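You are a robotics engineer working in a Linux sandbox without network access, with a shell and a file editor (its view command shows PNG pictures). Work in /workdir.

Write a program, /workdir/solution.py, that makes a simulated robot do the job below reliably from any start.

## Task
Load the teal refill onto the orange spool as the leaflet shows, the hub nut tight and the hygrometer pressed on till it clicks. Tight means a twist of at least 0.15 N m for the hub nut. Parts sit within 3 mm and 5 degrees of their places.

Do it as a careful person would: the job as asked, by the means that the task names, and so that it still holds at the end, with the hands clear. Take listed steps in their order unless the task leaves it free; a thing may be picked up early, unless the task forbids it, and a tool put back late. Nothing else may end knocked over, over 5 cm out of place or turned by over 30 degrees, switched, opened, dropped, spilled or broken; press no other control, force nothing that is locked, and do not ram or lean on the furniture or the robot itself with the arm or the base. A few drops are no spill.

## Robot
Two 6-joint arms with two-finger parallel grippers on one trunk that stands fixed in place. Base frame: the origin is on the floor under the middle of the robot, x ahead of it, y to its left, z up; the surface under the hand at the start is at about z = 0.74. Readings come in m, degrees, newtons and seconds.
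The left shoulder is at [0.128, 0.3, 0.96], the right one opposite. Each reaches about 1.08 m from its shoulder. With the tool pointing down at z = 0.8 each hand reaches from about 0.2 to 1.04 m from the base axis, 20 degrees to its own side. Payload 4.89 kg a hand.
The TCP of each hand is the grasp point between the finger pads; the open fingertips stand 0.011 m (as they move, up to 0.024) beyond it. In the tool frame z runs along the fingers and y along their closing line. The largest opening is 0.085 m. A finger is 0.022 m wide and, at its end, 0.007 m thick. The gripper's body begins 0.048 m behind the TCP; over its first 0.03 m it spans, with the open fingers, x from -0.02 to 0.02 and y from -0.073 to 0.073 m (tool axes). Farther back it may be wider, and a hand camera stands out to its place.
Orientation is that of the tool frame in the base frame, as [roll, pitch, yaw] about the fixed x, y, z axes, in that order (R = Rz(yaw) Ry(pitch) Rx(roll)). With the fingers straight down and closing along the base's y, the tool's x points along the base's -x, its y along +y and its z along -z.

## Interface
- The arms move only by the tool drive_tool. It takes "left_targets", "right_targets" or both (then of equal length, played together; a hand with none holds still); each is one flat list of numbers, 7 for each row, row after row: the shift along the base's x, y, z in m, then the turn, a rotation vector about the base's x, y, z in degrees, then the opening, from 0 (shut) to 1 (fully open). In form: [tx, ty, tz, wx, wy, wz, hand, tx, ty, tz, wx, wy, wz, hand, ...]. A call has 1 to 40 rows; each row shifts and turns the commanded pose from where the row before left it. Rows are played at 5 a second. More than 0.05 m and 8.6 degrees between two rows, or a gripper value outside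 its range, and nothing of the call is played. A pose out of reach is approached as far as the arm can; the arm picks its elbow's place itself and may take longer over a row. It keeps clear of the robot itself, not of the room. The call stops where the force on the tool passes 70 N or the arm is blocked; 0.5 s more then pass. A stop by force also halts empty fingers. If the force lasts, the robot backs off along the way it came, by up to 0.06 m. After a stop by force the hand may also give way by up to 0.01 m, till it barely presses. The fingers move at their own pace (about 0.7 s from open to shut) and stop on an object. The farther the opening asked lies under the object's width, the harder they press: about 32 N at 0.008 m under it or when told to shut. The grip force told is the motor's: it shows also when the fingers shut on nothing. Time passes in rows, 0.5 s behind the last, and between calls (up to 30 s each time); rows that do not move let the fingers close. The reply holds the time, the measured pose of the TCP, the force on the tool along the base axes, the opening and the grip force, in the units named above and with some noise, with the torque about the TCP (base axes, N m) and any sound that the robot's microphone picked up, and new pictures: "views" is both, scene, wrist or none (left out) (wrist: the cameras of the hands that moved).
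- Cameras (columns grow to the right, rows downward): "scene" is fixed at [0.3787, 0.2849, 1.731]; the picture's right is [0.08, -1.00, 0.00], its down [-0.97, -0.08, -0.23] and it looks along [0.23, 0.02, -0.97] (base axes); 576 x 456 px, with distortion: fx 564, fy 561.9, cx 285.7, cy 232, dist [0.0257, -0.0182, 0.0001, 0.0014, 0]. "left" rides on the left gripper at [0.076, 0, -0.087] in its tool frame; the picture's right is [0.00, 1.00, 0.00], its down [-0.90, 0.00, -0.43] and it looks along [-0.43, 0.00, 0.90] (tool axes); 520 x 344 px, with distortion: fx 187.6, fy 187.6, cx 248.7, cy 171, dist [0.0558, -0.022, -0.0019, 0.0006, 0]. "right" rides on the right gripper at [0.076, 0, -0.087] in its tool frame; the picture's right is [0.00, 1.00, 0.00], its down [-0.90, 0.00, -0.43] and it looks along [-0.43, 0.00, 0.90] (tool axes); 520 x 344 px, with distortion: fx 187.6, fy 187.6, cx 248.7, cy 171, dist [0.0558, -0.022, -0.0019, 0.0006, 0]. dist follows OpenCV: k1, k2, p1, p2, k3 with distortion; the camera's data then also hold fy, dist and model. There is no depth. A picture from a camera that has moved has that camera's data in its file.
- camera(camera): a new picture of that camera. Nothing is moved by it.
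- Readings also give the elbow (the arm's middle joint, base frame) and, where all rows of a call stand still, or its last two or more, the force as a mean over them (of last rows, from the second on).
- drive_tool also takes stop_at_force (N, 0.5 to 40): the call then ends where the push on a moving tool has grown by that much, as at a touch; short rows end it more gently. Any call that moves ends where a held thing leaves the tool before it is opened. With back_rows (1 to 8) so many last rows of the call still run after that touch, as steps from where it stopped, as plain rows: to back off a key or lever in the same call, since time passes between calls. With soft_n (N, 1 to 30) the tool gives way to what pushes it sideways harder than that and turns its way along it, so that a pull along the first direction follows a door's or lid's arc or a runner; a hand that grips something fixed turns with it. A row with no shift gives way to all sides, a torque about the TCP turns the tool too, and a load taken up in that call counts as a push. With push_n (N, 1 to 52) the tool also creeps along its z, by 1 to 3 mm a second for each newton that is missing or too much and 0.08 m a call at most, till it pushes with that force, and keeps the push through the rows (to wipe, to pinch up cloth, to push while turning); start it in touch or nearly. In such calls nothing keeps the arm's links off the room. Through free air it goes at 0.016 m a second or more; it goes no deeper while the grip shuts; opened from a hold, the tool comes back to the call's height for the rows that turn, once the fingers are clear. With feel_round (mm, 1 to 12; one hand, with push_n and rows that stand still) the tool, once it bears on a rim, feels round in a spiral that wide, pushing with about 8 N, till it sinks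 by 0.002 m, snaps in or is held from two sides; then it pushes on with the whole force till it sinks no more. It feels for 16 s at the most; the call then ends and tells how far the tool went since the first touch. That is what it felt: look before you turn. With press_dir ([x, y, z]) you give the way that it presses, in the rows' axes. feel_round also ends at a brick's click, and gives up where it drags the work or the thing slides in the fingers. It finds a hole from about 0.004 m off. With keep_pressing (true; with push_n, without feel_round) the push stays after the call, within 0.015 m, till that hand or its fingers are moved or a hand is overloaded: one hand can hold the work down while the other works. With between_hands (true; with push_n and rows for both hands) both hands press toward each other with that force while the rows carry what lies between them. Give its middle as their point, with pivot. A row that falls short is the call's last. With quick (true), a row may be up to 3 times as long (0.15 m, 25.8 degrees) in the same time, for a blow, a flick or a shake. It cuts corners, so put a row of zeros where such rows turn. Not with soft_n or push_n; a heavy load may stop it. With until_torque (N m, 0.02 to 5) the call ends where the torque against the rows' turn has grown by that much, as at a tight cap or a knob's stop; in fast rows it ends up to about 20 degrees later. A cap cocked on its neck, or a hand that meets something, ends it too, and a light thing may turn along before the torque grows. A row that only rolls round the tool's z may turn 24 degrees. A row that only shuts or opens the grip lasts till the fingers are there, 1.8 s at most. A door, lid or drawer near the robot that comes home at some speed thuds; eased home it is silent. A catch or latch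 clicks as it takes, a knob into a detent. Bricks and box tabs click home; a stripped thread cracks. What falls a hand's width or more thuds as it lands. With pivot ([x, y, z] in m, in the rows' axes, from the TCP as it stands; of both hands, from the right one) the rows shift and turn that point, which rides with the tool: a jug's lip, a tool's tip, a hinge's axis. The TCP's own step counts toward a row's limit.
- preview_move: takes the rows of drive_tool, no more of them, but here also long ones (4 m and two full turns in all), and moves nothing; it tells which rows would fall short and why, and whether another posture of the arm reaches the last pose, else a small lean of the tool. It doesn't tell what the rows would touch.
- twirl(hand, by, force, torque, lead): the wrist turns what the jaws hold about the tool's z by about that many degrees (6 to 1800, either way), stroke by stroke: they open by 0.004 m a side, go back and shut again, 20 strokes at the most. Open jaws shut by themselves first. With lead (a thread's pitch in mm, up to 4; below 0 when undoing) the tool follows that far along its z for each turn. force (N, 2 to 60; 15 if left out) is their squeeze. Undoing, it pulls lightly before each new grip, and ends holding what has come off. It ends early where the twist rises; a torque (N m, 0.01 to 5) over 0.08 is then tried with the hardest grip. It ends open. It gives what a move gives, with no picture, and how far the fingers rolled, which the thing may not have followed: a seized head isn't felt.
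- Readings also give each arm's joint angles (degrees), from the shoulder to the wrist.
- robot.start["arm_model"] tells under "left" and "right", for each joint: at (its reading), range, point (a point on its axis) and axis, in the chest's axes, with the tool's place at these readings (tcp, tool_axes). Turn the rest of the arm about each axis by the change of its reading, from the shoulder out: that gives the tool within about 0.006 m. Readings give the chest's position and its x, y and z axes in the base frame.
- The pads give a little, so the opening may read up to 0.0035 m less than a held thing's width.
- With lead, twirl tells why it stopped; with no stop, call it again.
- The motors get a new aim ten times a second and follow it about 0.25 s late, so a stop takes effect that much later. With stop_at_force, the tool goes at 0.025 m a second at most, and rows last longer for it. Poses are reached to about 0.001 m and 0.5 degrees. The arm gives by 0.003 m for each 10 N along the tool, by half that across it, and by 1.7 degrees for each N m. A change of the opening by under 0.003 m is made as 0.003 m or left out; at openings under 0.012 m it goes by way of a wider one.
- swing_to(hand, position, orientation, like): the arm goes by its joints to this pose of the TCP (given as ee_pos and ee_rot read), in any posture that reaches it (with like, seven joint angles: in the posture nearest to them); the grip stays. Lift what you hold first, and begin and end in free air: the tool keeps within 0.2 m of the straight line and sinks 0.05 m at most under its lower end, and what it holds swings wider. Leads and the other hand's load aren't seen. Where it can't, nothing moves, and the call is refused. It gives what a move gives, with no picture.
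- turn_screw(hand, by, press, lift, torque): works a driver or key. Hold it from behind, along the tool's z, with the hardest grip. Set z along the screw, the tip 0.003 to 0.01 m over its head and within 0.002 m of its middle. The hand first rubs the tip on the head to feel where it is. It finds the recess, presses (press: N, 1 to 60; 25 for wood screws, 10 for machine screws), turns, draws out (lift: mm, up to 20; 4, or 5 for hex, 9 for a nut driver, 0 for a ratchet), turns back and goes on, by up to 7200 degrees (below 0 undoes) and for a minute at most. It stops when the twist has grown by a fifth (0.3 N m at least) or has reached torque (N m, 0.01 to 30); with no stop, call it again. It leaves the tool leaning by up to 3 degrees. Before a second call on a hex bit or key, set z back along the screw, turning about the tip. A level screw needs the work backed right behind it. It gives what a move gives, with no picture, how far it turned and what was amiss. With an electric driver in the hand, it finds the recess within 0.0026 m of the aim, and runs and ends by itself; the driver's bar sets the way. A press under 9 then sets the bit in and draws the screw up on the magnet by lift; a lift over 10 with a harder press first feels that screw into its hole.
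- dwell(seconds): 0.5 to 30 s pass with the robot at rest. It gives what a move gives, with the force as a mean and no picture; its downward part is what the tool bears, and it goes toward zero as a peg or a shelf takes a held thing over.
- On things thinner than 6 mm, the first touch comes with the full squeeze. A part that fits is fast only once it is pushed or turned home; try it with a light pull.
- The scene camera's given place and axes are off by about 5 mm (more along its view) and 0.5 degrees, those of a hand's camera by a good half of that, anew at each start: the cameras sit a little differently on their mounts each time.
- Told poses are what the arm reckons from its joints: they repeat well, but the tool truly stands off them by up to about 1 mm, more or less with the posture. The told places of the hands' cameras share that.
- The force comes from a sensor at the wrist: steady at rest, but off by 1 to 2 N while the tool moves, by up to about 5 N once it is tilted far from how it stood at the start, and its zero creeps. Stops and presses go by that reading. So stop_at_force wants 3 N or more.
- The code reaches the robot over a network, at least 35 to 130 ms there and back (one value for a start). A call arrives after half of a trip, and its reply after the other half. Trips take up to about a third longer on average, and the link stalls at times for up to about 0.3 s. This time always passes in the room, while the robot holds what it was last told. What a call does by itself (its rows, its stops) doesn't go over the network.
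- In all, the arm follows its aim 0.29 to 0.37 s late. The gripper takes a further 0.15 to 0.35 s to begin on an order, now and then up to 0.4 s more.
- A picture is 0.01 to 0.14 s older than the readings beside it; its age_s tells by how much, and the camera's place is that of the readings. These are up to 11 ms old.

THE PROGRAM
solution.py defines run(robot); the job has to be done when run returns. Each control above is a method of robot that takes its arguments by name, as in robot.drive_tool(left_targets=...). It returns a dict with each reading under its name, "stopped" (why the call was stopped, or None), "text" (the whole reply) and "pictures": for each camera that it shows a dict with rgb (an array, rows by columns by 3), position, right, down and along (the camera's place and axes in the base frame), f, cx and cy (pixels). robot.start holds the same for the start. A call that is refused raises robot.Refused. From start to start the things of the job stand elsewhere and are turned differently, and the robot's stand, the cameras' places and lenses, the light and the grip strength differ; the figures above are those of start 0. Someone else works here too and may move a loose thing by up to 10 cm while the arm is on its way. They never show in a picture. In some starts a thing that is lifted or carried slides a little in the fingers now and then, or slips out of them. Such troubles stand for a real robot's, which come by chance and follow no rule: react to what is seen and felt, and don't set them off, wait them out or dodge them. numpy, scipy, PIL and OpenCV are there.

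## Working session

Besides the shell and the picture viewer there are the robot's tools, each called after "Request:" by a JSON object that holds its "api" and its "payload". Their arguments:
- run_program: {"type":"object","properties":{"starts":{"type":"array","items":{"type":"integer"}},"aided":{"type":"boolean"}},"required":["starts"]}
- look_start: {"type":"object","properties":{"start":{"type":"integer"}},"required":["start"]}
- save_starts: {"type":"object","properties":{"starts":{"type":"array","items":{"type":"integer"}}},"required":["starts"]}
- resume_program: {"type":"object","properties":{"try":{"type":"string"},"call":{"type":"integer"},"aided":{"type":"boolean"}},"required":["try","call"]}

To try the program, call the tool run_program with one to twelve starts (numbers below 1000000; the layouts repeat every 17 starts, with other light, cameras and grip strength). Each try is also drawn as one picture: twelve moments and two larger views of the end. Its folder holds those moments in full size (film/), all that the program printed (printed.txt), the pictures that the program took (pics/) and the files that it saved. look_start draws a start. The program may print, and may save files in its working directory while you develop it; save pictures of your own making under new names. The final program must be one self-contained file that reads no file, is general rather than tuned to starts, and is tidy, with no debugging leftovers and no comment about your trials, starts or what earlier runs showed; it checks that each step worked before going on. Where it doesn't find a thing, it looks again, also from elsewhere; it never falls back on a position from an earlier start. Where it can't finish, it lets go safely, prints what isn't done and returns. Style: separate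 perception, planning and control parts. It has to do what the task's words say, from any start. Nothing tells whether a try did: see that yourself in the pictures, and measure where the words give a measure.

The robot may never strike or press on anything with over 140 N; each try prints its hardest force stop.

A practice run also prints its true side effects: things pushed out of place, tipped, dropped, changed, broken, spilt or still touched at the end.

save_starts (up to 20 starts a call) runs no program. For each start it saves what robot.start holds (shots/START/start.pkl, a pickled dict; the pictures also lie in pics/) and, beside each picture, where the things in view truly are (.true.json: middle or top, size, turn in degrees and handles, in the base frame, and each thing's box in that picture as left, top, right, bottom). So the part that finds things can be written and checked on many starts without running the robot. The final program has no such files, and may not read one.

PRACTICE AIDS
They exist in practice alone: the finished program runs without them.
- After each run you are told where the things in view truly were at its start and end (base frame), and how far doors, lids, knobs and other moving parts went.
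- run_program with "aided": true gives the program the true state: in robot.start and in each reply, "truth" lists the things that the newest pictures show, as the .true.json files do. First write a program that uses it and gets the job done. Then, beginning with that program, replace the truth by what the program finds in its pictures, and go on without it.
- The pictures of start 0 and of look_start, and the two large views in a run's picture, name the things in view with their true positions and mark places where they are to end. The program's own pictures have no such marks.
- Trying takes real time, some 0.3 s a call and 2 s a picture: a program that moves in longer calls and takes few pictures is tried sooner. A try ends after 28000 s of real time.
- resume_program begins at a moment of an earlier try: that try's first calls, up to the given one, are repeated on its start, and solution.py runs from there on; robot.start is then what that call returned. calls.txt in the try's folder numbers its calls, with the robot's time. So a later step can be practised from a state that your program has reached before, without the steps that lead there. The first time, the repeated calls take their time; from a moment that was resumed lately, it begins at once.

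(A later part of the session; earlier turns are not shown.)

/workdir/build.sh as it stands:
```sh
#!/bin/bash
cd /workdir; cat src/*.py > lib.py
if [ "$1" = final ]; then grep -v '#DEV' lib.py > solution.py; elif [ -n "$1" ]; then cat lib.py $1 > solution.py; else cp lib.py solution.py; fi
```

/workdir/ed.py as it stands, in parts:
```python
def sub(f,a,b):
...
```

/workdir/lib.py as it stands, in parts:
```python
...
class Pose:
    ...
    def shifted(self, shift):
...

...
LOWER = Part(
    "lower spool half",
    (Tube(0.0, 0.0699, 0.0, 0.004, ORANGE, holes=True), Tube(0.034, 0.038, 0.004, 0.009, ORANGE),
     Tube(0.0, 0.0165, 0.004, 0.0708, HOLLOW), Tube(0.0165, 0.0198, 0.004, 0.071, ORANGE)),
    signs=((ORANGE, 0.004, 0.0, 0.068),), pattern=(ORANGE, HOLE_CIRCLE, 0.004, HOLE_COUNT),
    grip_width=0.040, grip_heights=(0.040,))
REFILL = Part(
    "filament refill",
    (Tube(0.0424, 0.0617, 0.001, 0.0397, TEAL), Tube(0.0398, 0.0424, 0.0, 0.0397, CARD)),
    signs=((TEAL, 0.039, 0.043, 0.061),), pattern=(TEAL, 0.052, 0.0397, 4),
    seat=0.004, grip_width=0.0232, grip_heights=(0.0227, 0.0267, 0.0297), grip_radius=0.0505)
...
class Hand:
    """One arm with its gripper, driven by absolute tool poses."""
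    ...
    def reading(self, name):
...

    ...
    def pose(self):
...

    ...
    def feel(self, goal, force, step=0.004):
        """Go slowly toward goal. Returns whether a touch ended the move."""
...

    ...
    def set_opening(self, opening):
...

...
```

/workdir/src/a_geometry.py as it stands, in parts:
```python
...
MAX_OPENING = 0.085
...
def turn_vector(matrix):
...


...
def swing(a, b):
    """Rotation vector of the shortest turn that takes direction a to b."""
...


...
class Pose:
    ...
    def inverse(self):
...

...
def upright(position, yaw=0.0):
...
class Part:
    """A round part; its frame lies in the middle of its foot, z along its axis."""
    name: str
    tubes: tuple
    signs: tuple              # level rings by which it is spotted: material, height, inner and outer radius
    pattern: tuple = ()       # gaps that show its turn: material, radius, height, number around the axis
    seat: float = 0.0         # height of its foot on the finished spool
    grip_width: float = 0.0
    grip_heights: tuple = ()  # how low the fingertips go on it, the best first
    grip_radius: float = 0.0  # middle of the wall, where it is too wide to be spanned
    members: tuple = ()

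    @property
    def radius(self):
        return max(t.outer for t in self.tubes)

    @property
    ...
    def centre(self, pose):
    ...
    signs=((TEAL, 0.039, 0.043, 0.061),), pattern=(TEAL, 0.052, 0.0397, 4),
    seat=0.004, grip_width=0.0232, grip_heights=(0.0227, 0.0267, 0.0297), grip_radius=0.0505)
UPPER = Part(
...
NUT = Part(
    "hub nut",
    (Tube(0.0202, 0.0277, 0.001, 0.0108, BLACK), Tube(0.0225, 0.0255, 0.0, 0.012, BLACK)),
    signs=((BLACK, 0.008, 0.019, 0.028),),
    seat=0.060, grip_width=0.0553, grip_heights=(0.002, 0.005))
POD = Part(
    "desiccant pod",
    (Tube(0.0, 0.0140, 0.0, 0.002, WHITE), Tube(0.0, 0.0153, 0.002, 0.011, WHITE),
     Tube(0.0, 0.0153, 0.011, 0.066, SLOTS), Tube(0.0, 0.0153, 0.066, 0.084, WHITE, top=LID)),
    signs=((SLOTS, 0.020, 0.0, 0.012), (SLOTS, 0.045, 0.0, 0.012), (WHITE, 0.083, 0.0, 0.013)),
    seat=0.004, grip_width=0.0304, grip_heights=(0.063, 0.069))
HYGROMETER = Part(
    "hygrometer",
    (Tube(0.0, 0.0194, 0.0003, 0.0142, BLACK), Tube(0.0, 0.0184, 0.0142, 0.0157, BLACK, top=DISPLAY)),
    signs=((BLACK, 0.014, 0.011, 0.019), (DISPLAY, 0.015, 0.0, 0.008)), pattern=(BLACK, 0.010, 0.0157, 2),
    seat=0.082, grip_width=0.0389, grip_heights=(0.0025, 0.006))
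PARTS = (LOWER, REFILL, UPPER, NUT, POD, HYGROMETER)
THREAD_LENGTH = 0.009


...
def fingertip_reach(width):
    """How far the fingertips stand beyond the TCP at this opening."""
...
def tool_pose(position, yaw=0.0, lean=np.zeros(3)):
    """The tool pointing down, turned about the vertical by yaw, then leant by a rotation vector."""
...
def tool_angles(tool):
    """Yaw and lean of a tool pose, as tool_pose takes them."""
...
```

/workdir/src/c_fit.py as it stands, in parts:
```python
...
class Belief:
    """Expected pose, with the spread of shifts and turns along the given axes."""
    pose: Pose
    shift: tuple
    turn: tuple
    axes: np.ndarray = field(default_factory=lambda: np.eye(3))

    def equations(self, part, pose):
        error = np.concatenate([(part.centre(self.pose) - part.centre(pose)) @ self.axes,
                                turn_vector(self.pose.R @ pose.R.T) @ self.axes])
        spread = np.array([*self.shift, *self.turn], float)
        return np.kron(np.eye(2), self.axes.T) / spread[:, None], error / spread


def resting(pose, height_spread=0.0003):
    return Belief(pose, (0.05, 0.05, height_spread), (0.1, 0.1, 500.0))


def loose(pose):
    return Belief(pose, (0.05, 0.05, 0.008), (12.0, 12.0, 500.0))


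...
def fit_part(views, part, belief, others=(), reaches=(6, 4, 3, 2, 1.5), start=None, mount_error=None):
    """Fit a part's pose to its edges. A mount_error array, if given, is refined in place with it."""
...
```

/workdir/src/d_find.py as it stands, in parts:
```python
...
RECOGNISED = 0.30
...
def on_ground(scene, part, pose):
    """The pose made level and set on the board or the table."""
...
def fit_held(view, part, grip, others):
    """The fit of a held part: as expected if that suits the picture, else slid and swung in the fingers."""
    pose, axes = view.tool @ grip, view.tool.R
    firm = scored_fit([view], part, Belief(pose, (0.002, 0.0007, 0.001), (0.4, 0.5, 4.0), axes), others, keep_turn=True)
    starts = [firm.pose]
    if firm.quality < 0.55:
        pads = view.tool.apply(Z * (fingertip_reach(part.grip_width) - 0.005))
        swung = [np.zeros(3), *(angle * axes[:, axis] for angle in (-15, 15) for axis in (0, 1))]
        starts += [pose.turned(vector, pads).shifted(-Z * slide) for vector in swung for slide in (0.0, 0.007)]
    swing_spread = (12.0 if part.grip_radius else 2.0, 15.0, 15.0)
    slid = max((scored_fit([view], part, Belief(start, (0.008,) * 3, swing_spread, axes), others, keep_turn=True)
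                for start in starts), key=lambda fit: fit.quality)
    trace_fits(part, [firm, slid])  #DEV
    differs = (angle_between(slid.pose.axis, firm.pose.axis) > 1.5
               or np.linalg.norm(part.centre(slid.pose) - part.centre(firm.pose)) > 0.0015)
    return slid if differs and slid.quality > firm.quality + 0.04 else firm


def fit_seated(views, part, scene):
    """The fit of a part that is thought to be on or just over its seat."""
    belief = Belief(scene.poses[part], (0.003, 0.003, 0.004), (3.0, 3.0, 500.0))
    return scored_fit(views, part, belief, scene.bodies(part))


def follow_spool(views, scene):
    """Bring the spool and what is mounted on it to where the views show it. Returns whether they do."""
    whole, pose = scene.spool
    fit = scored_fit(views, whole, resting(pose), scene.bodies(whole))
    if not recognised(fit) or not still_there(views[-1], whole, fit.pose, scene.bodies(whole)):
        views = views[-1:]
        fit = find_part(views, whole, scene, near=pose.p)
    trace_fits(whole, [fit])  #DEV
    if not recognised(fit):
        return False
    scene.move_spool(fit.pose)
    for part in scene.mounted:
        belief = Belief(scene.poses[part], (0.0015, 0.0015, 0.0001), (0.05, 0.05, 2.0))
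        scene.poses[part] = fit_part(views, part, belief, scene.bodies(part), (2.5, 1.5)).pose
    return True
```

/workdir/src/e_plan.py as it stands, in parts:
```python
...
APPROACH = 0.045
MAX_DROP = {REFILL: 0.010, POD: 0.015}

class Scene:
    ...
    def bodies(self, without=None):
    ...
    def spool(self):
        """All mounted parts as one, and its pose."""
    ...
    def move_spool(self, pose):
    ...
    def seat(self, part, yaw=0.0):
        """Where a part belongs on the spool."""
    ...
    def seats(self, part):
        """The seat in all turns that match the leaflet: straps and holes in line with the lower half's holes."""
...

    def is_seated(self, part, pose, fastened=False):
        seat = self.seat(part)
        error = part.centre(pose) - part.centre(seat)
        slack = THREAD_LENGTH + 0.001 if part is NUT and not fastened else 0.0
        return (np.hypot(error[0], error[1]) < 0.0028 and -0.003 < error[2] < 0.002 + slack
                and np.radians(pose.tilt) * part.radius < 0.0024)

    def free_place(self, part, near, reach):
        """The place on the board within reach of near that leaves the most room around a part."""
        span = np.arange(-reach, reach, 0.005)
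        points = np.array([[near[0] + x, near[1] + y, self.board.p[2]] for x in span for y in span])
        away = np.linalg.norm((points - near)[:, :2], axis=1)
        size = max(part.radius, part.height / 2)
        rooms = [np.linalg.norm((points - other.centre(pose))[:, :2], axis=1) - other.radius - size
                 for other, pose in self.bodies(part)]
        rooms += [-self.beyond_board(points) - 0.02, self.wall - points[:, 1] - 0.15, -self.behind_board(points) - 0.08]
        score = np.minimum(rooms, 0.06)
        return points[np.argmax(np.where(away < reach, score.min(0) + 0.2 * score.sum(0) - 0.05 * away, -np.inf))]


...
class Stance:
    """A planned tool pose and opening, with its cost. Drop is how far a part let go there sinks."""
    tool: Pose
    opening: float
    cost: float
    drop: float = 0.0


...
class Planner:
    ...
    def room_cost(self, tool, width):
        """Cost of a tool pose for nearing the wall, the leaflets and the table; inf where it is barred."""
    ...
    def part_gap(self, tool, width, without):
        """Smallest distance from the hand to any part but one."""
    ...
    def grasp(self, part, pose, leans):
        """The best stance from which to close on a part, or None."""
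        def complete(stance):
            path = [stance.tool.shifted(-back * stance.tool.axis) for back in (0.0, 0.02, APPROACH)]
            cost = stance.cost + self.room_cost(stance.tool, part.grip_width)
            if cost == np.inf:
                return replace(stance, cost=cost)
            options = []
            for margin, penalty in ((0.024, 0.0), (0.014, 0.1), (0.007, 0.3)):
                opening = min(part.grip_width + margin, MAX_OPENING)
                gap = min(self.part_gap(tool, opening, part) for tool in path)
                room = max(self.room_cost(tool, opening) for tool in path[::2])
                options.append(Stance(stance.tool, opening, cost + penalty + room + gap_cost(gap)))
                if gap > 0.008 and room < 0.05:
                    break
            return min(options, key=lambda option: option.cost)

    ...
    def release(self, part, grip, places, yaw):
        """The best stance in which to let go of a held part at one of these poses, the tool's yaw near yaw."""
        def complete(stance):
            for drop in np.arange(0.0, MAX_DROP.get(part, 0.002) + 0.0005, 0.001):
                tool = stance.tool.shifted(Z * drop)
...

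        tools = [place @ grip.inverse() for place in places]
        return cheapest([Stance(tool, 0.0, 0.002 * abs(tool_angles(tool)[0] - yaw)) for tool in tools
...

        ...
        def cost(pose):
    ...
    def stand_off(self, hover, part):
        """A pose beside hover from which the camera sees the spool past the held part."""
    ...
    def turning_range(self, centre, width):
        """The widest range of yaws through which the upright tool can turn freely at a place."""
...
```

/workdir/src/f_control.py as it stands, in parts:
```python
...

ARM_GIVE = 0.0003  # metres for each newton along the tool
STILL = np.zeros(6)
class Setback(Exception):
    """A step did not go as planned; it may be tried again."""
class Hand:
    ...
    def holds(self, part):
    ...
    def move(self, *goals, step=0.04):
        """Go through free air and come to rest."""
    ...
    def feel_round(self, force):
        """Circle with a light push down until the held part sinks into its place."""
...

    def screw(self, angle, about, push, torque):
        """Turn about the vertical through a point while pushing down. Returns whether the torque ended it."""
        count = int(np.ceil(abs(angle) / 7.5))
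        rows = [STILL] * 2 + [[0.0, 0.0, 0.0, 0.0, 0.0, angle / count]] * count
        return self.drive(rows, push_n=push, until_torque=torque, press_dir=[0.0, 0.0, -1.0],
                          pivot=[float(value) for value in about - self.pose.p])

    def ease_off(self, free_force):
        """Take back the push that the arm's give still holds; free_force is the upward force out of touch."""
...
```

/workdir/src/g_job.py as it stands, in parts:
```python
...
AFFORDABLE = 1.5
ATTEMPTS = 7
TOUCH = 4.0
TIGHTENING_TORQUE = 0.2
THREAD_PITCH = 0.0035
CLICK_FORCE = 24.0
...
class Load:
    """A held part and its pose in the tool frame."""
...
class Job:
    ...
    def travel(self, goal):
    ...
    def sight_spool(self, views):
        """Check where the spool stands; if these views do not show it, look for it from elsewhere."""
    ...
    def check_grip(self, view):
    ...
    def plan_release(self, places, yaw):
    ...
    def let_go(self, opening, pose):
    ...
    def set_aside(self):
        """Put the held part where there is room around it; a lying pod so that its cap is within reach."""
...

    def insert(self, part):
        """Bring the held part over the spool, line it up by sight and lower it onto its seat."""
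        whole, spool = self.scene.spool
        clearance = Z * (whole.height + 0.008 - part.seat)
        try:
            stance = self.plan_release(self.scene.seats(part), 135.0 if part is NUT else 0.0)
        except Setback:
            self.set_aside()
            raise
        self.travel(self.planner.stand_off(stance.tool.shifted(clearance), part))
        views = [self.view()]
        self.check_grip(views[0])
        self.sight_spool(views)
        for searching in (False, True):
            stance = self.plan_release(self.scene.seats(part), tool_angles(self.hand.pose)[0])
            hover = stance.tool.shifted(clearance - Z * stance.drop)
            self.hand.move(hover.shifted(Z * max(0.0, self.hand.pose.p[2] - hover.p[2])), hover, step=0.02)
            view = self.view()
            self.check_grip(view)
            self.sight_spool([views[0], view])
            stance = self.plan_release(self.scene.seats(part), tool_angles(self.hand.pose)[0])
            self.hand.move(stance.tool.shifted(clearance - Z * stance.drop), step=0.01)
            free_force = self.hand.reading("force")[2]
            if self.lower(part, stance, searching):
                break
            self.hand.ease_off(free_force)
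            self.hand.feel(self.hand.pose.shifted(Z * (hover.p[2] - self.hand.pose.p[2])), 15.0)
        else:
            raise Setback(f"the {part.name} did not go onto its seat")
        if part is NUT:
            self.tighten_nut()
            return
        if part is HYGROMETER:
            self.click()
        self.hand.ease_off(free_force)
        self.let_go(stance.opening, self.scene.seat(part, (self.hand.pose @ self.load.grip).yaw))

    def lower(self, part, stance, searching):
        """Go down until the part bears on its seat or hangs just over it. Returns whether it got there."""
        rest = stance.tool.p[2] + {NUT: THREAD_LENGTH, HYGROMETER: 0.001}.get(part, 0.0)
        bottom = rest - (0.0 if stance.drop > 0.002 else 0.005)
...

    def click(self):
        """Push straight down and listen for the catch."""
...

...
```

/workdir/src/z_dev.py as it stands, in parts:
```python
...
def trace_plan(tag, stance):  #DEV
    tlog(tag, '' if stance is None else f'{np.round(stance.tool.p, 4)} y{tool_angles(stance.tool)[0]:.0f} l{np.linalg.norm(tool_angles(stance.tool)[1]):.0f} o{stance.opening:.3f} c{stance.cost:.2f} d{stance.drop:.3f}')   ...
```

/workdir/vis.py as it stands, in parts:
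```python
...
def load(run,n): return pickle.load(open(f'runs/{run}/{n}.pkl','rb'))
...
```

View /workdir/runs/013_start35/film.png

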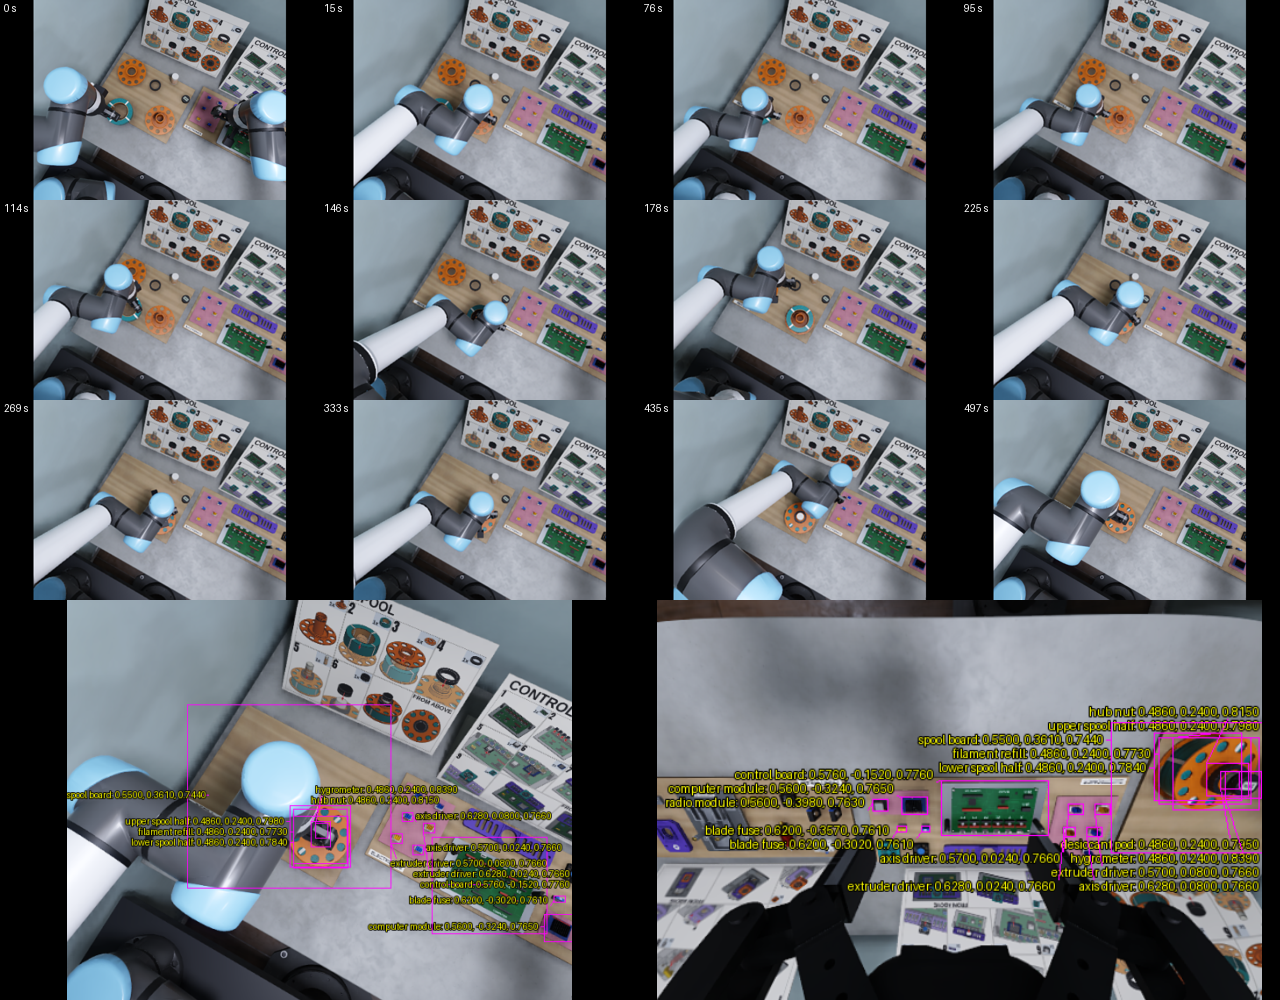

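```bash
cd /workdir; awk '/^\[37\] spool/,/^\[39\]/' runs/013_start35/trace.txt | cut -c1-330; echo; awk '/^\[45\] spool/,/^\[47\]/' runs/013_start35/trace.txt | cut -c1-420;  echo; awk '/^\[53\] spool/,/^\[55\]/' runs/013_start35/trace.txt | cut -c1-420; awk '/^\[18\] spool/,/^\[20\]/' runs/013_start35/trace.txt | cut -c1-420
```

```text
[37] spool lower spool half q0.70 n557 c[0.4823 0.2366 0.7852] tilt 0.5 yaw -93 | ERR [-0.7 -0.4  1.2] true tilt 0 yaw -91.0
release [0.4814 0.2378 0.832 ] y128 l0 o0.075 c0.06 d0.002
    259.0 l [0.4818, 0.238, 0.8486] y128 l0.1 F [0.2, -1.0, 0.5] T 0.02 w 0.0552 29.2 
    260.7 l [0.4815, 0.2373, 0.8403] y128 l0.5 F [-0.3, -1.0, 1.1] T 0.01 w 0.0552 28.7 {'stop_at_force': 4.0} TOUCH
lower -0.7 
    269.0 l [0.4834, 0.2361, 0.8376] y-135 l0.5 F [2.2, 0.3, 11.5] T 0.02 w 0.0552 28.9 {'push_n': 11.48, 'until_torque': 0.2}
    269.9 l [0.4824, 0.2361, 0.8377] y-135 l0.6 F [1.8, -0.9, 5.0] T 0.0 w 0.0552 28.5 
stroke 262 False z 7.7 7.7 
    271.9 l [0.4823, 0.2361, 0.8377] y-135 l0.4 F [-0.7, -0.8, 0.4] T -0.01 w 0.0713 0.1 
    280.0 l [0.4818, 0.2358, 0.8388] y135 l0.2 F [0.3, -0.6, 0.3] T 0.0 w 0.0713 0.0 
    282.4 l [0.4815, 0.2356, 0.8389] y135 l0.3 F [0.0, -0.2, -0.2] T -0.01 w 0.0552 29.0 
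    291.0 l [0.4857, 0.2365, 0.8358] y-135 l0.3 F [-1.3, 2.4, 9.4] T 0.03 w 0.0552 28.8 {'push_n': 11.600000000000001, 'until_torque': 0.2}
    292.0 l [0.4853, 0.2357, 0.8358] y-135 l0.4 F [1.9, 2.4, 5.1] T 0.0 w 0.0552 28.7 
stroke 270 False z 4.6 5.1 
    294.0 l [0.4852, 0.2356, 0.8359] y-135 l0.3 F [0.4, -0.2, -0.4] T 0.0 w 0.0713 0.0 
    302.0 l [0.4848, 0.2384, 0.8343] y135 l0.4 F [0.0, -0.5, -0.6] T -0.01 w 0.0713 0.1 
    304.2 l [0.4846, 0.2383, 0.8344] y135 l0.4 F [0.7, -0.3, -0.1] T -0.01 w 0.0552 28.3 
    312.9 l [0.4832, 0.238, 0.8309] y-135 l0.3 F [-4.4, -3.9, 11.0] T 0.03 w 0.0552 27.7 {'push_n': 11.32, 'until_torque': 0.2}
    313.8 l [0.4833, 0.2381, 0.831] y-135 l0.3 F [-1.6, -1.6, 4.0] T 0.02 w 0.0552 28.2 
stroke 270 False z 1.7 2.5 
    315.6 l [0.4832, 0.2382, 0.83] y-135 l0.3 F [0.6, -0.9, 0.0] T 0.02 w 0.0713 0.2 
    324.0 l [0.4837, 0.2384, 0.8599] y135 l0.3 F [-0.2, -1.8, -0.1] T 0.0 w 0.0713 0.0 
    326.2 l [0.4829, 0.2379, 0.8347] y135 l0.4 F [-0.3, -0.1, 0.3] T 0.0 w 0.0713 0.1 {'stop_at_force': 4.0}
    328.4 l [0.483, 0.2379, 0.835] y135 l0.3 F [0.5, 0.0, -0.5] T -0.01 w 0.0552 28.8 
    332.7 l [0.4853, 0.2383, 0.8333] y28 l0.2 F [-1.0, -1.2, 0.8] T -0.04 w 0.0552 29.3 {'push_n': 11.520000000000001, 'until_torque': 0.2} stopped in row 18 (left hand): the torque grew by the amount asked; the commanded pose is now the measured one
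stroke 107 True z 0.8 1.4 
    334.5 l [0.4854, 0.2382, 0.8333] y28 l0.3 F [-0.5, -0.9, 0.8] T -0.02 w 0.0713 0.0 
    336.8 l [0.4854, 0.2381, 0.8639] y28 l0.3 F [1.1, -1.4, -0.7] T -0.02 w 0.0713 0.1 {'stop_at_force': 10.0}
    339.2 l [0.5087, 0.2499, 0.9017] y25 l0.3 F [0.1, -0.6, -0.2] T -0.01 w 0.0851 0.0 
    342.4 l [0.5102, 0.2236, 0.9017] y-25 l0.2 F [-0.2, -0.2, 0.0] T -0.01 w 0.0851 0.0 
[39] seated hub nut q0.56 n260 c[0.4852 0.2375 0.8161] tilt 3.6 yaw -15 vs exp [ 1.2 -0.4  0.6] 3.6 | ERR [-0.8 -0.5  1.1] true tilt 0 yaw -157.0

[45] spool lower spool half q0.49 n604 c[0.4862 0.2376 0.785 ] tilt 0.6 yaw -94 | ERR [ 0.2 -0.4  1. ] true tilt 0 yaw -91.0
release [0.4871 0.2382 0.8489] y1 l0 o0.050 c0.27 d0.009
    388.4 l [0.4864, 0.2386, 0.9161] y2 l0.5 F [0.3, -0.6, -1.0] T -0.01 w 0.0304 28.9 
    390.1 l [0.4863, 0.2386, 0.9063] y2 l0.5 F [0.4, -1.1, -0.7] T -0.01 w 0.0304 28.9 {'stop_at_force': 4.0} TOUCH
lower 57.4 
    412.1 l [0.4858, 0.2389, 0.8443] y1 l0.1 F [-1.7, -4.0, 8.6] T -0.02 w 0.0304 29.0 {'push_n': 8.0, 'feel_round': 4} the left tool went since the first touch: [-0.0005, 0.0004, 0.0]
    413.1 l [0.4856, 0.2397, 0.8443] y1 l0.2 F [0.3, -3.0, 0.4] T -0.02 w 0.0304 28.8 
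    414.7 l [0.4855, 0.2397, 0.8435] y1 l0.3 F [0.3, -1.2, -0.2] T -0.02 w 0.0499 0.1 
    417.0 l [0.4862, 0.2403, 0.8742] y1 l0.3 F [-0.5, -0.2, -0.8] T -0.02 w 0.0499 0.2 {'stop_at_force': 10.0}
    420.0 l [0.5129, 0.2505, 0.9172] y25 l0.2 F [-0.3, -1.3, -0.4] T -0.03 w 0.0851 0.1 
    423.2 l [0.5135, 0.2248, 0.9174] y-25 l0.3 F [-0.3, -0.4, -0.5] T 0.0 w 0.0851 0.0 
[47] seated desiccant pod q0.68 n60 c[0.486  0.2393 0.795 ] tilt 0.8 yaw 88 vs exp [-0.5 -0.8 -0.5] 0.8 | ERR [0.  0.3 0. ] true tilt 0 yaw -99.0

[53] spool lower spool half q0.58 n660 c[0.4861 0.2384 0.7851] tilt 0.7 yaw -94 | ERR [ 0.1 -0.6  1.1] true tilt 0 yaw -92.0
release [0.4846 0.2395 0.8556] y6 l1 o0.059 c0.00 d0.000
    460.1 l [0.4849, 0.2395, 0.8693] y6 l1.4 F [0.3, -0.2, -0.3] T -0.01 w 0.0387 28.7 
    461.7 l [0.4846, 0.2399, 0.8609] y6 l1.4 F [-0.4, 0.4, 0.4] T -0.01 w 0.0387 29.0 {'stop_at_force': 4.0} TOUCH
lower 4.3 
    479.6 l [0.4852, 0.2402, 0.8572] y6 l1.1 F [0.1, -3.3, 8.4] T -0.02 w 0.0387 28.7 {'push_n': 8.0, 'feel_round': 4} the left tool went since the first touch: [-0.0001, 0.0004, -0.0002]
    482.5 l [0.486, 0.2404, 0.8523] y6 l1.3 F [-1.3, -3.8, 20.3] T 0.0 w 0.0387 28.7 {'stop_at_force': 20.0} heard: snap
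    483.5 l [0.4858, 0.2408, 0.8527] y6 l1.2 F [1.1, -2.4, 5.0] T -0.02 w 0.0387 28.8 
    485.5 l [0.4858, 0.2408, 0.8527] y6 l1.2 F [0.6, 0.5, -0.1] T 0.01 w 0.0587 0.0 
    487.9 l [0.485, 0.2414, 0.8807] y6 l1.2 F [0.9, -0.2, -0.6] T -0.01 w 0.0587 0.1 {'stop_at_force': 10.0}
    490.7 l [0.5113, 0.2524, 0.9275] y25 l0.4 F [-0.2, -0.2, -0.2] T -0.01 w 0.0851 0.1 
    493.8 l [0.5114, 0.2263, 0.9273] y-25 l0.2 F [0.4, 0.0, -0.2] T -0.01 w 0.0851 0.1 
[55] seated hygrometer q0.86 n122 c[0.4854 0.2402 0.8384] tilt 0.7 yaw 86 vs exp [ 2.   0.3 -0.9] 0.7 | ERR [-0.6  0.2 -0.6] true tilt 0 yaw -94.0
[18] spool lower spool half q0.66 n341 c[0.4816 0.2366 0.7844] tilt 0.0 yaw 17 | ERR [-0.4 -0.4  0.4] true tilt 0 yaw -91.0
release [0.4832 0.1867 0.81  ] y0 l0 o0.027 c0.33 d0.010
    141.0 l [0.483, 0.187, 0.8749] y0 l0.4 F [0.2, -0.7, -2.1] T -0.01 w 0.0231 28.8 
    146.2 l [0.4829, 0.1872, 0.8111] y0 l0.4 F [1.0, -0.8, -2.4] T 0.0 w 0.0231 28.4 {'stop_at_force': 4.0}
lower 1.1 
    147.8 l [0.4829, 0.1872, 0.8112] y0 l0.4 F [0.4, -1.3, 0.4] T -0.01 w 0.0268 0.0 
    150.2 l [0.4828, 0.1871, 0.8409] y0 l0.4 F [0.2, 0.1, -0.6] T -0.03 w 0.0268 0.0 {'stop_at_force': 10.0}
    152.5 l [0.5087, 0.2493, 0.8765] y25 l0.3 F [0.4, -0.8, 0.2] T 0.0 w 0.0851 0.0 
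    155.7 l [0.5095, 0.2241, 0.8769] y-25 l0.2 F [-0.3, -0.1, 0.7] T -0.03 w 0.0851 0.0 
[20] seated filament refill q0.55 n685 c[0.4808 0.2376 0.7745] tilt 0.2 yaw -21 vs exp [-0.6  0.2  0.8] 0.2 | ERR [-1.2 -0.4  1.5] true tilt 0 yaw -111.0
```

```bash
cd /workdir; grep -n -E " (13[5-9]|14[0-9]|33[0-6])\.[0-9]" runs/013_start35/calls.txt | cut -c1-200; ls runs/013_start35 | head -20; du -sh runs/013_start35
```

```text
48:48 137.4 s drive_tool
49:49 137.5 s camera
50:50 141.0 s drive_tool
51:51 146.2 s drive_tool
52:52 147.8 s drive_tool
121:121 332.7 s drive_tool
122:122 334.5 s drive_tool
123:123 336.8 s drive_tool
calls.txt
film
film.png
pics
printed.txt
solution.py
trace.txt
view001.pkl
view002.pkl
view003.pkl
view004.pkl
view005.pkl
view006.pkl
view007.pkl
view008.pkl
view009.pkl
view010.pkl
view011.pkl
view012.pkl
view013.pkl
48M	runs/013_start35
```

```bash
cd /workdir; cat > ex.py <<'E'
def run(robot):
    h=Hand(robot,'left'); h.opening=0.0
    def tell(tag):
        T={t['name']:t for t in robot.camera(camera='left')['truth']}
        print(tag,h.pose.p,h.reading('force'),[(T[p.name]['centre'],T[p.name]['tilt']) for p in (LOWER,REFILL) if p.name in T])
    p=h.pose
    for z in (0.810,0.807,0.805,0.803,0.801,0.799):
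        s=h.feel(Pose(np.array([0.4832,0.1867,z]),p.R),4.0,step=0.003); tell(f'{z} {s}')
        if s: break
    h.set_opening(0.0272); tell('open')
    h.feel(h.pose.shifted(Z*0.03),10); tell('up')
E
./build.sh ex.py
```

```text
(no output)
```

Request:
{"api": "resume_program", "payload": {"try": "013_start35", "call": 50, "aided": true}}

```text
start 35: the program ran to its end; ended at 156 s after 14 calls; force stops 0; side effects: none; picture: runs/014_start35/film.png
truly, at the start (base frame, m): lower spool half middle [0.482, 0.237, 0.784], turned -91.0 degrees; filament refill middle [0.423, 0.419, 0.769], turned -103.0 degrees; upper spool half middle [0.625, 0.472, 0.759], turned -91.0 degrees; desiccant pod middle [0.682, 0.266, 0.791], turned -97.0 degrees; hub nut middle [0.621, 0.338, 0.755], turned -91.0 degrees; hygrometer middle [0.629, 0.175, 0.757], turned -105.0 degrees; axis driver middle [0.57, 0.024, 0.766], turned 90.0 degrees; extruder driver middle [0.628, 0.024, 0.766], turned -90.0 degrees; extruder driver middle [0.57, 0.08, 0.766], turned -90.0 degrees; axis driver middle [0.628, 0.08, 0.766], turned 90.0 degrees; axis driver middle [0.686, 0.024, 0.766], turned -90.0 degrees; axis driver middle [0.686, 0.08, 0.766], turned -90.0 degrees; control board middle [0.576, -0.152, 0.776], turned -90.0 degrees; electronics board middle [0.618, -0.152, 0.749], turned -90.0 degrees; fan bridge middle [0.7, -0.152, 0.755], turned -90.0 degrees; spool board middle [0.549, 0.361, 0.744], turned -91.0 degrees
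truly, at the end (base frame, m): lower spool half middle [0.483, 0.238, 0.784], turned -91.0 degrees; filament refill middle [0.483, 0.237, 0.773], turned -110.0 degrees; upper spool half middle [0.625, 0.472, 0.759], turned -91.0 degrees; desiccant pod middle [0.682, 0.266, 0.791], turned -97.0 degrees; hub nut middle [0.621, 0.338, 0.755], turned -91.0 degrees; hygrometer middle [0.629, 0.175, 0.757], turned -105.0 degrees; extruder driver middle [0.57, 0.08, 0.766], turned -90.0 degrees; axis driver middle [0.628, 0.08, 0.766], turned 90.0 degrees; axis driver middle [0.57, 0.024, 0.766], turned 90.0 degrees; spool board middle [0.549, 0.361, 0.744], turned -91.0 degrees; extruder driver middle [0.628, 0.024, 0.766], turned -90.0 degrees; axis driver middle [0.686, 0.08, 0.766], turned -90.0 degrees; axis driver middle [0.686, 0.024, 0.766], turned -90.0 degrees; control board middle [0.576, -0.152, 0.776], turned -90.0 degrees; electronics board middle [0.618, -0.152, 0.749], turned -90.0 degrees; computer module middle [0.56, -0.324, 0.765], turned -90.0 degrees
0.81 False [0.4828 0.1873 0.8111] [ 0.9 -0.7 -2.5] [([0.482, 0.237, 0.784], 0), ([0.483, 0.237, 0.782], 1)]
0.807 False [0.4834 0.1861 0.8069] [-0.1 -0.5 -2.1] [([0.482, 0.237, 0.784], 0), ([0.483, 0.236, 0.778], 1)]
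0.805 False [0.4829 0.1869 0.8049] [-0.6 -0.3 -2. ] [([0.482, 0.237, 0.784], 0), ([0.483, 0.237, 0.776], 0)]
0.803 False [0.4837 0.1872 0.8034] [-1.6 -0.8 -1.8] [([0.483, 0.237, 0.784], 0), ([0.484, 0.237, 0.775], 0)]
0.801 True [0.4834 0.186  0.8023] [-0.5 -1.  -2.4] [([0.483, 0.237, 0.784], 0), ([0.483, 0.236, 0.773], 0)]
open [0.4835 0.186  0.8024] [ 0.  -1.   0.4] [([0.483, 0.238, 0.784], 0), ([0.483, 0.237, 0.773], 0)]
up [0.4831 0.1863 0.8318] [ 0.5 -1.6 -0.7] [([0.483, 0.238, 0.784], 0), ([0.483, 0.237, 0.773], 0)]
```

```bash
cd /workdir
python - <<'E'
from ed import *
sub('a_geometry.py','''    seat: float = 0.0         # height of its foot on the finished spool
''','''    seat: float = 0.0         # height of its foot on the finished spool
    slack: float = 0.0025     # how far above that it may come to rest while it is held
''')
sub('a_geometry.py','seat=0.004, grip_width=0.0232, grip_heights=(0.0227, 0.0267, 0.0297)','seat=0.004, slack=0.0035, grip_width=0.0232, grip_heights=(0.0235, 0.0270, 0.0297)')
sub('a_geometry.py','seat=0.060, grip_width','seat=0.060, slack=0.0108, grip_width')
sub('a_geometry.py','seat=0.004, grip_width=0.0304','seat=0.004, slack=0.014, grip_width=0.0304')
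sub('a_geometry.py','seat=0.082, grip_width','seat=0.082, slack=0.0032, grip_width')
sub('a_geometry.py','THREAD_LENGTH = 0.009\n','')
sub('c_fit.py','''    """Expected pose, with the spread of shifts and turns along the given axes."""''','''    """Expected pose, with the spread of shifts and turns along the given axes. A part's own spin is only damped."""''')
sub('c_fit.py','turn_vector(self.pose.R @ pose.R.T) @ self.axes])','swing(pose.axis, self.pose.axis) @ self.axes])')
sub('c_fit.py','''def resting(pose, height_spread=0.0003):
    return Belief(pose, (0.05, 0.05, height_spread), (0.1, 0.1, 500.0))''','''def resting(pose):
    return Belief(pose, (0.05, 0.05, 0.0002), (0.01, 0.01, 3.0))''')
sub('c_fit.py','(12.0, 12.0, 500.0))','(12.0, 12.0, 6.0))')
sub('d_find.py','Belief(pose, (0.002, 0.0007, 0.001), (0.4, 0.5, 4.0), axes)','Belief(pose, (0.002, 0.0004, 0.0002), (0.3, 0.3, 0.3), axes)')
sub('d_find.py','''    belief = Belief(scene.poses[part], (0.003, 0.003, 0.004), (3.0, 3.0, 500.0))
''','''    tilt = 3.0 if part.radius > 0.04 else 0.3
    belief = Belief(scene.poses[part], (0.003, 0.003, 0.004), (tilt, tilt, 3.0))
''')
sub('d_find.py','''    scene.move_spool(fit.pose)
    for part in scene.mounted:
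        belief = Belief(scene.poses[part], (0.0015, 0.0015, 0.0001), (0.05, 0.05, 2.0))
        scene.poses[part] = fit_part(views, part, belief, scene.bodies(part), (2.5, 1.5)).pose
''','''    scene.move_spool(on_ground(scene, whole, fit.pose))
    for part in scene.mounted:
        pose = scene.poses[part]
        rise = fit.pose.p[2] - scene.poses[LOWER].p[2]
        belief = Belief(pose.shifted(Z * rise), (0.001, 0.001, 0.0001), (0.01, 0.01, 1.0))
        single = fit_part(views, part, belief, scene.bodies(part), (4, 2.5, 1.5))
        if single.count >= 30 and single.quality > RECOGNISED:
            scene.poses[part] = upright([*single.pose.p[:2], pose.p[2]], single.pose.yaw)
''')
s=open('src/e_plan.py').read()
a=s.index('    def is_seated('); b=s.index('    def free_place(')
s=s[:a]+'''    def is_seated(self, part, pose, fastened=False):
        """Whether a pose is on the part's seat; a nut that is not fastened may be anywhere on its thread."""
        error = part.centre(pose) - part.centre(self.poses[LOWER].shifted(Z * part.seat))
        highest = NUT.slack if part is NUT and not fastened else 0.0025
        return (np.hypot(error[0], error[1]) < 0.003 and -0.003 < error[2] < highest
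                and np.radians(pose.tilt) * part.radius < 0.0024)

'''+s[b:]
a=s.index('        def complete(stance):\n            for drop'); b=s.index('        tools = [place @')
s=s[:a]+'''        def complete(stance):
            tool = stance.tool.shifted(Z * SNUG_DEPTH.get(part, 0.003))
            for margin in (0.004,) if part.grip_radius else (0.020, 0.012, 0.004):
                opening = min(part.grip_width + margin, MAX_OPENING)
                if min(self.part_gap(tool, width, part) for width in (opening, part.grip_width)) > 0.001:
                    room = max(self.room_cost(tool.shifted(Z * up), opening) for up in (0.0, 0.08))
                    return Stance(stance.tool, opening, stance.cost + room + 2 * (0.02 - margin))
            return replace(stance, cost=np.inf)

'''+s[b:]
s=s.replace('MAX_DROP = {REFILL: 0.010, POD: 0.015}','SNUG_DEPTH = {REFILL: 0.013, POD: 0.014}  # the last stretch to the seat, where the fingers may brush the hub')
s=s.replace('''with its cost. Drop is how far a part let go there sinks."""''','''with its cost."""''').replace('    drop: float = 0.0\n','')
open('src/e_plan.py','w').write(s)
sub('z_dev.py',' d{stance.drop:.3f}','')
sub('f_control.py','ARM_GIVE = 0.0003','ARM_GIVE = 0.00038')
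sub('f_control.py','''    def screw(self, angle, about, push, torque):
        """Turn about the vertical through a point while pushing down. Returns whether the torque ended it."""
        count = int(np.ceil(abs(angle) / 7.5))
        rows = [STILL] * 2 + [[0.0, 0.0, 0.0, 0.0, 0.0, angle / count]] * count
''','''    def screw(self, angle, about, push, torque):
        """Turn about the vertical through a point while pushing down. Returns whether the torque ended it."""
        count = max(8, int(np.ceil(abs(angle) / 7.5)))
        rows = [STILL] * 4 + [[0.0, 0.0, 0.0, 0.0, 0.0, angle / count]] * count
''')
s=open('src/g_job.py').read()
a=s.index('    def insert(self, part):'); b=s.index('    def click(self):')
s=s[:a]+'''    def insert(self, part):
        """Bring the held part over the spool, line it up by sight and lower it onto its seat."""
        clearance = Z * (self.scene.spool[0].height + 0.008 - part.seat)
        try:
            stance = self.plan_release(self.scene.seats(part), 135.0 if part is NUT else 0.0)
        except Setback:
            self.set_aside()
            raise
        self.travel(self.planner.stand_off(stance.tool.shifted(clearance), part))
        side_view = self.view()
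        self.check_grip(side_view)
        self.sight_spool([side_view])
        hover = self.plan_release(self.scene.seats(part), tool_angles(self.hand.pose)[0]).tool.shifted(clearance)
        self.hand.move(hover.shifted(Z * max(0.0, self.hand.pose.p[2] - hover.p[2])), hover, step=0.02)
        view = self.view()
        self.check_grip(view)
        self.sight_spool([side_view, view])
        stance = self.plan_release(self.scene.seats(part), tool_angles(self.hand.pose)[0])
        self.hand.move(stance.tool.shifted(clearance), step=0.01)
        free_force = self.hand.reading("force")[2]
        self.lower(part, stance.tool)
        self.hand.ease_off(free_force)
        if part is NUT:
            self.tighten_nut()
            return
        if part is HYGROMETER:
            self.click()
            self.hand.ease_off(free_force)
        self.let_go(stance.opening, self.scene.seat(part, (self.hand.pose @ self.load.grip).yaw))

    def lower(self, part, seated_tool):
        """Go down until the held part bears on its seat; if it catches on a rim, feel round for the way in."""
        def short():
            trace_plan(f'lower {1000*(self.hand.pose.p[2]-seated_tool.p[2]):.1f}', None)  #DEV
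            return self.hand.pose.p[2] - seated_tool.p[2] > part.slack

        force = TOUCH if part is REFILL else SEATING_FORCE
        if not self.hand.feel(seated_tool.shifted(-Z * 0.007), force):
            raise Setback(f"the {part.name} met no seat")
        if short():
            self.hand.feel_round(force)
        if short():
            raise Setback(f"the {part.name} did not go down to its seat")

    def tighten_nut(self):
        """Screw the nut down in strokes. Once it resists, a short firm turn with a fresh grip proves it tight."""
        resisted = False
        for _ in range(10):
            if not self.load:
                self.take_nut()
            yaw, lean = tool_angles(self.hand.pose)
            free_torque = self.hand.reading("ft_torque")[2]
            if resisted:
                stopped, twist = self.turn_nut(-PROOF_TURN, PROOF_PUSH, 2 * PROOF_TORQUE)
                if stopped or twist - free_torque > PROOF_TORQUE:
                    self.fastened.add(NUT)
                    break
                resisted = False
            else:
                room = self.planner.turning_range(self.hand.pose.p, NUT.grip_width)[0] - yaw
                angle = max(room, -360.0 if np.linalg.norm(lean) < 4 else -60.0)
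                stopped, twist = self.turn_nut(angle, RUNNING_PUSH, SEAT_TORQUE)
                resisted = stopped
        self.hand.feel(self.hand.pose.shifted(Z * 0.03), 10.0)

    def take_nut(self):
        """Close the upright hand on the nut where it sits on the hub, turned back as far as it can."""
        place = self.scene.poses[NUT].p + Z * (0.0025 + fingertip_reach(NUT.grip_width))
        self.hand.opening = NUT.grip_width + 0.016
        tool = tool_pose(place, self.planner.turning_range(place, self.hand.opening)[1])
        if np.linalg.norm(self.hand.pose.p - place) < 0.015:
            self.hand.move(tool)
        else:
            self.travel(tool.shifted(Z * 0.025))
            self.hand.feel(tool, TOUCH)
        self.hand.set_opening(0.0)
        if not self.hand.holds(NUT):
            raise Setback("the fingers did not close on the hub nut")
        self.load = Load(NUT, self.hand.pose.inverse() @ self.scene.poses.pop(NUT))

    def turn_nut(self, angle, push, torque):
        """One stroke, ending with open fingers. Returns whether the torque stopped it, and the last twist."""
        start, free_force = self.hand.pose, self.hand.reading("force")[2]
        nut = start @ self.load.grip
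        stopped = self.hand.screw(angle, nut.p, push, torque)
        twist = self.hand.reading("ft_torque")[2]
        self.hand.ease_off(free_force)
        turned = tool_angles(self.hand.pose)[0] - tool_angles(start)[0]
        x, y, by_hand = (self.hand.pose @ self.load.grip).p
        height = max(self.scene.seat(NUT).p[2], by_hand, nut.p[2] + THREAD_PITCH * turned / 360)
        trace_plan(f'stroke {turned:.0f} {stopped} T{twist} z {1000*(by_hand-self.scene.seat(NUT).p[2]):.1f} {1000*(height-self.scene.seat(NUT).p[2]):.1f}', None)  #DEV
        self.load, self.scene.poses[NUT] = None, upright([x, y, height])
        self.hand.set_opening(NUT.grip_width + 0.016)
        return stopped, twist

'''+s[b:]
s=s.replace('''TIGHTENING_TORQUE = 0.2
''','''SEATING_FORCE = 8.0
RUNNING_PUSH = 8.0
SEAT_TORQUE = 0.12
PROOF_PUSH = 14.0
PROOF_TURN = 9.0
PROOF_TORQUE = 0.2
''').replace('ATTEMPTS = 7','ATTEMPTS = 10')
open('src/g_job.py','w').write(s)
E
./build.sh; python -c "import lib"
```

```text
(no output)
```

Request:
{"api": "run_program", "payload": {"starts": [4,0,14], "aided": true}}

```text
start 4: the program ran to its end; ended at 433 s after 166 calls; force stops 0; side effects: none; picture: runs/015_start4/film.png
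truly, at the start (base frame, m): lower spool half middle [0.511, 0.25, 0.784], turned -153.0 degrees; filament refill middle [0.541, 0.419, 0.769], turned -91.0 degrees; upper spool half middle [0.706, 0.472, 0.759], turned -92.0 degrees; desiccant pod middle [0.695, 0.276, 0.791], turned -120.0 degrees; hub nut middle [0.682, 0.346, 0.755], turned 8.0 degrees; hygrometer middle [0.762, 0.189, 0.757], turned 178.0 degrees; axis driver middle [0.57, 0.024, 0.766], turned 90.0 degrees; extruder driver middle [0.57, 0.08, 0.766], turned -90.0 degrees; extruder driver middle [0.628, 0.024, 0.766], turned -90.0 degrees; axis driver middle [0.628, 0.08, 0.766], turned 90.0 degrees; axis driver middle [0.686, 0.024, 0.766], turned -90.0 degrees; axis driver middle [0.686, 0.08, 0.766], turned -90.0 degrees; control board middle [0.576, -0.152, 0.776], turned -90.0 degrees; electronics board middle [0.618, -0.152, 0.749], turned -90.0 degrees; fan bridge middle [0.7, -0.152, 0.755], turned -90.0 degrees; control board leaflet middle [0.852, -0.152, 0.873], turned -90.0 degrees
truly, at the end (base frame, m): lower spool half middle [0.512, 0.245, 0.784], turned -155.0 degrees; filament refill middle [0.512, 0.245, 0.773], turned -120.0 degrees; upper spool half middle [0.512, 0.245, 0.798], turned -157.0 degrees; desiccant pod middle [0.512, 0.246, 0.795], turned -108.0 degrees; hub nut middle [0.512, 0.245, 0.815], turned -14.0 degrees; hygrometer middle [0.512, 0.246, 0.839], turned 179.0 degrees; spool board middle [0.628, 0.363, 0.744], turned -92.0 degrees; extruder driver middle [0.57, 0.08, 0.766], turned -90.0 degrees; axis driver middle [0.628, 0.08, 0.766], turned 90.0 degrees; computer module middle [0.56, -0.324, 0.765], turned -90.0 degrees; axis driver middle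 [0.686, 0.08, 0.766], turned -90.0 degrees; axis driver middle [0.57, 0.024, 0.766], turned 90.0 degrees; control board middle [0.576, -0.152, 0.776], turned -90.0 degrees; radio module middle [0.56, -0.398, 0.763], turned -90.0 degrees; extruder driver middle [0.628, 0.024, 0.766], turned -90.0 degrees; blade fuse middle [0.62, -0.302, 0.761], turned -90.0 degrees
mount the upper spool half: the upper spool half has moved
The spool is loaded.

start 0: the program ran to its end; ended at 380 s after 153 calls; force stops 0; side effects: none; picture: runs/015_start0/film.png
truly, at the start (base frame, m): lower spool half middle [0.586, 0.221, 0.784], turned 91.0 degrees; filament refill middle [0.48, 0.409, 0.767], turned -12.0 degrees; upper spool half middle [0.727, 0.482, 0.759], turned -90.0 degrees; desiccant pod middle [0.779, 0.1, 0.755], turned -179.0 degrees; hub nut middle [0.725, 0.348, 0.755], turned -90.0 degrees; hygrometer middle [0.787, 0.346, 0.757], turned -178.0 degrees; axis driver middle [0.57, 0.024, 0.766], turned 90.0 degrees; extruder driver middle [0.628, 0.024, 0.766], turned -90.0 degrees; extruder driver middle [0.57, 0.08, 0.766], turned -90.0 degrees; axis driver middle [0.628, 0.08, 0.766], turned 90.0 degrees; axis driver middle [0.686, 0.024, 0.766], turned -90.0 degrees; axis driver middle [0.686, 0.08, 0.766], turned -90.0 degrees; control board middle [0.576, -0.152, 0.776], turned -90.0 degrees; electronics board middle [0.618, -0.152, 0.749], turned -90.0 degrees; fan bridge middle [0.7, -0.152, 0.755], turned -90.0 degrees; control board leaflet middle [0.852, -0.152, 0.873], turned -90.0 degrees
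truly, at the end (base frame, m): lower spool half middle [0.591, 0.218, 0.784], turned 81.0 degrees; filament refill middle [0.591, 0.219, 0.773], turned -27.0 degrees; upper spool half middle [0.591, 0.219, 0.798], turned -170.0 degrees; desiccant pod middle [0.779, 0.1, 0.755], turned -179.0 degrees; hub nut middle [0.591, 0.218, 0.815], turned -158.0 degrees; hygrometer middle [0.787, 0.346, 0.757], turned -178.0 degrees; spool board middle [0.653, 0.37, 0.744], turned -90.0 degrees; extruder driver middle [0.57, 0.08, 0.766], turned -90.0 degrees; axis driver middle [0.628, 0.08, 0.766], turned 90.0 degrees; axis driver middle [0.686, 0.08, 0.766], turned -90.0 degrees; computer module middle [0.56, -0.324, 0.765], turned -90.0 degrees; axis driver middle [0.57, 0.024, 0.766], turned 90.0 degrees; extruder driver middle [0.628, 0.024, 0.766], turned -90.0 degrees; control board middle [0.576, -0.152, 0.776], turned -90.0 degrees; radio module middle [0.56, -0.398, 0.763], turned -90.0 degrees; blade fuse middle [0.62, -0.302, 0.761], turned -90.0 degrees
mount the desiccant pod: the desiccant pod is out of reach
mount the desiccant pod: the desiccant pod is out of reach
mount the desiccant pod: the desiccant pod is out of reach
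mount the desiccant pod: the desiccant pod is out of reach
mount the desiccant pod: the desiccant pod is out of reach
mount the desiccant pod: the desiccant pod is out of reach
mount the desiccant pod: the desiccant pod is out of reach
mount the desiccant pod: the desiccant pod is out of reach
mount the desiccant pod: the desiccant pod is out of reach
mount the desiccant pod: the desiccant pod is out of reach
could not mount the desiccant pod
Not done: desiccant pod, hygrometer

start 14: the program ran to its end; ended at 516 s after 213 calls; force stops 0; side effects: none; picture: runs/015_start14/film.png
truly, at the start (base frame, m): lower spool half middle [0.407, 0.355, 0.783], turned 25.0 degrees; filament refill middle [0.452, 0.585, 0.769], turned -115.0 degrees; upper spool half middle [0.647, 0.577, 0.759], turned -90.0 degrees; desiccant pod middle [0.716, 0.276, 0.791], turned -71.0 degrees; hub nut middle [0.564, 0.415, 0.755], turned 56.0 degrees; hygrometer middle [0.57, 0.282, 0.757], turned 144.0 degrees; axis driver middle [0.57, 0.124, 0.766], turned 90.0 degrees; extruder driver middle [0.57, 0.18, 0.766], turned -90.0 degrees; extruder driver middle [0.628, 0.124, 0.766], turned -90.0 degrees; control board middle [0.576, -0.052, 0.776], turned -90.0 degrees; spool board middle [0.574, 0.465, 0.744], turned -90.0 degrees; axis driver middle [0.628, 0.18, 0.766], turned 90.0 degrees; electronics board middle [0.618, -0.052, 0.749], turned -90.0 degrees; axis driver middle [0.686, 0.124, 0.766], turned -90.0 degrees; axis driver middle [0.686, 0.18, 0.766], turned -90.0 degrees; fan bridge middle [0.7, -0.052, 0.755], turned -90.0 degrees
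truly, at the end (base frame, m): lower spool half middle [0.464, 0.381, 0.784], turned 22.0 degrees; filament refill middle [0.464, 0.381, 0.773], turned -121.0 degrees; upper spool half middle [0.464, 0.381, 0.798], turned -151.0 degrees; hub nut middle [0.464, 0.381, 0.815], turned -18.0 degrees; hygrometer middle [0.464, 0.381, 0.839], turned 133.0 degrees; spool board middle [0.574, 0.465, 0.744], turned -90.0 degrees; extruder driver middle [0.57, 0.18, 0.766], turned -90.0 degrees; computer module middle [0.56, -0.224, 0.765], turned -90.0 degrees; radio module middle [0.56, -0.298, 0.763], turned -90.0 degrees; axis driver middle [0.628, 0.18, 0.766], turned 90.0 degrees; axis driver middle [0.57, 0.124, 0.766], turned 90.0 degrees; blade fuse middle [0.62, -0.257, 0.761], turned -90.0 degrees; blade fuse middle [0.62, -0.202, 0.761], turned -90.0 degrees; blower middle [0.578, -0.397, 0.764], turned -90.0 degrees; axis driver middle [0.686, 0.18, 0.766], turned -90.0 degrees; extruder driver middle [0.628, 0.124, 0.766], turned -90.0 degrees
mount the filament refill: stopped in row 7 (left hand): the held thing left the tool; the commanded pose is now the measured one
mount the upper spool half: stopped in row 8 (left hand): the held thing left the tool; the commanded pose is now the measured one
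mount the upper spool half: the spool had moved
mount the upper spool half: stopped in row 8 (left hand): the held thing left the tool; the commanded pose is now the measured one
The spool is loaded.
```

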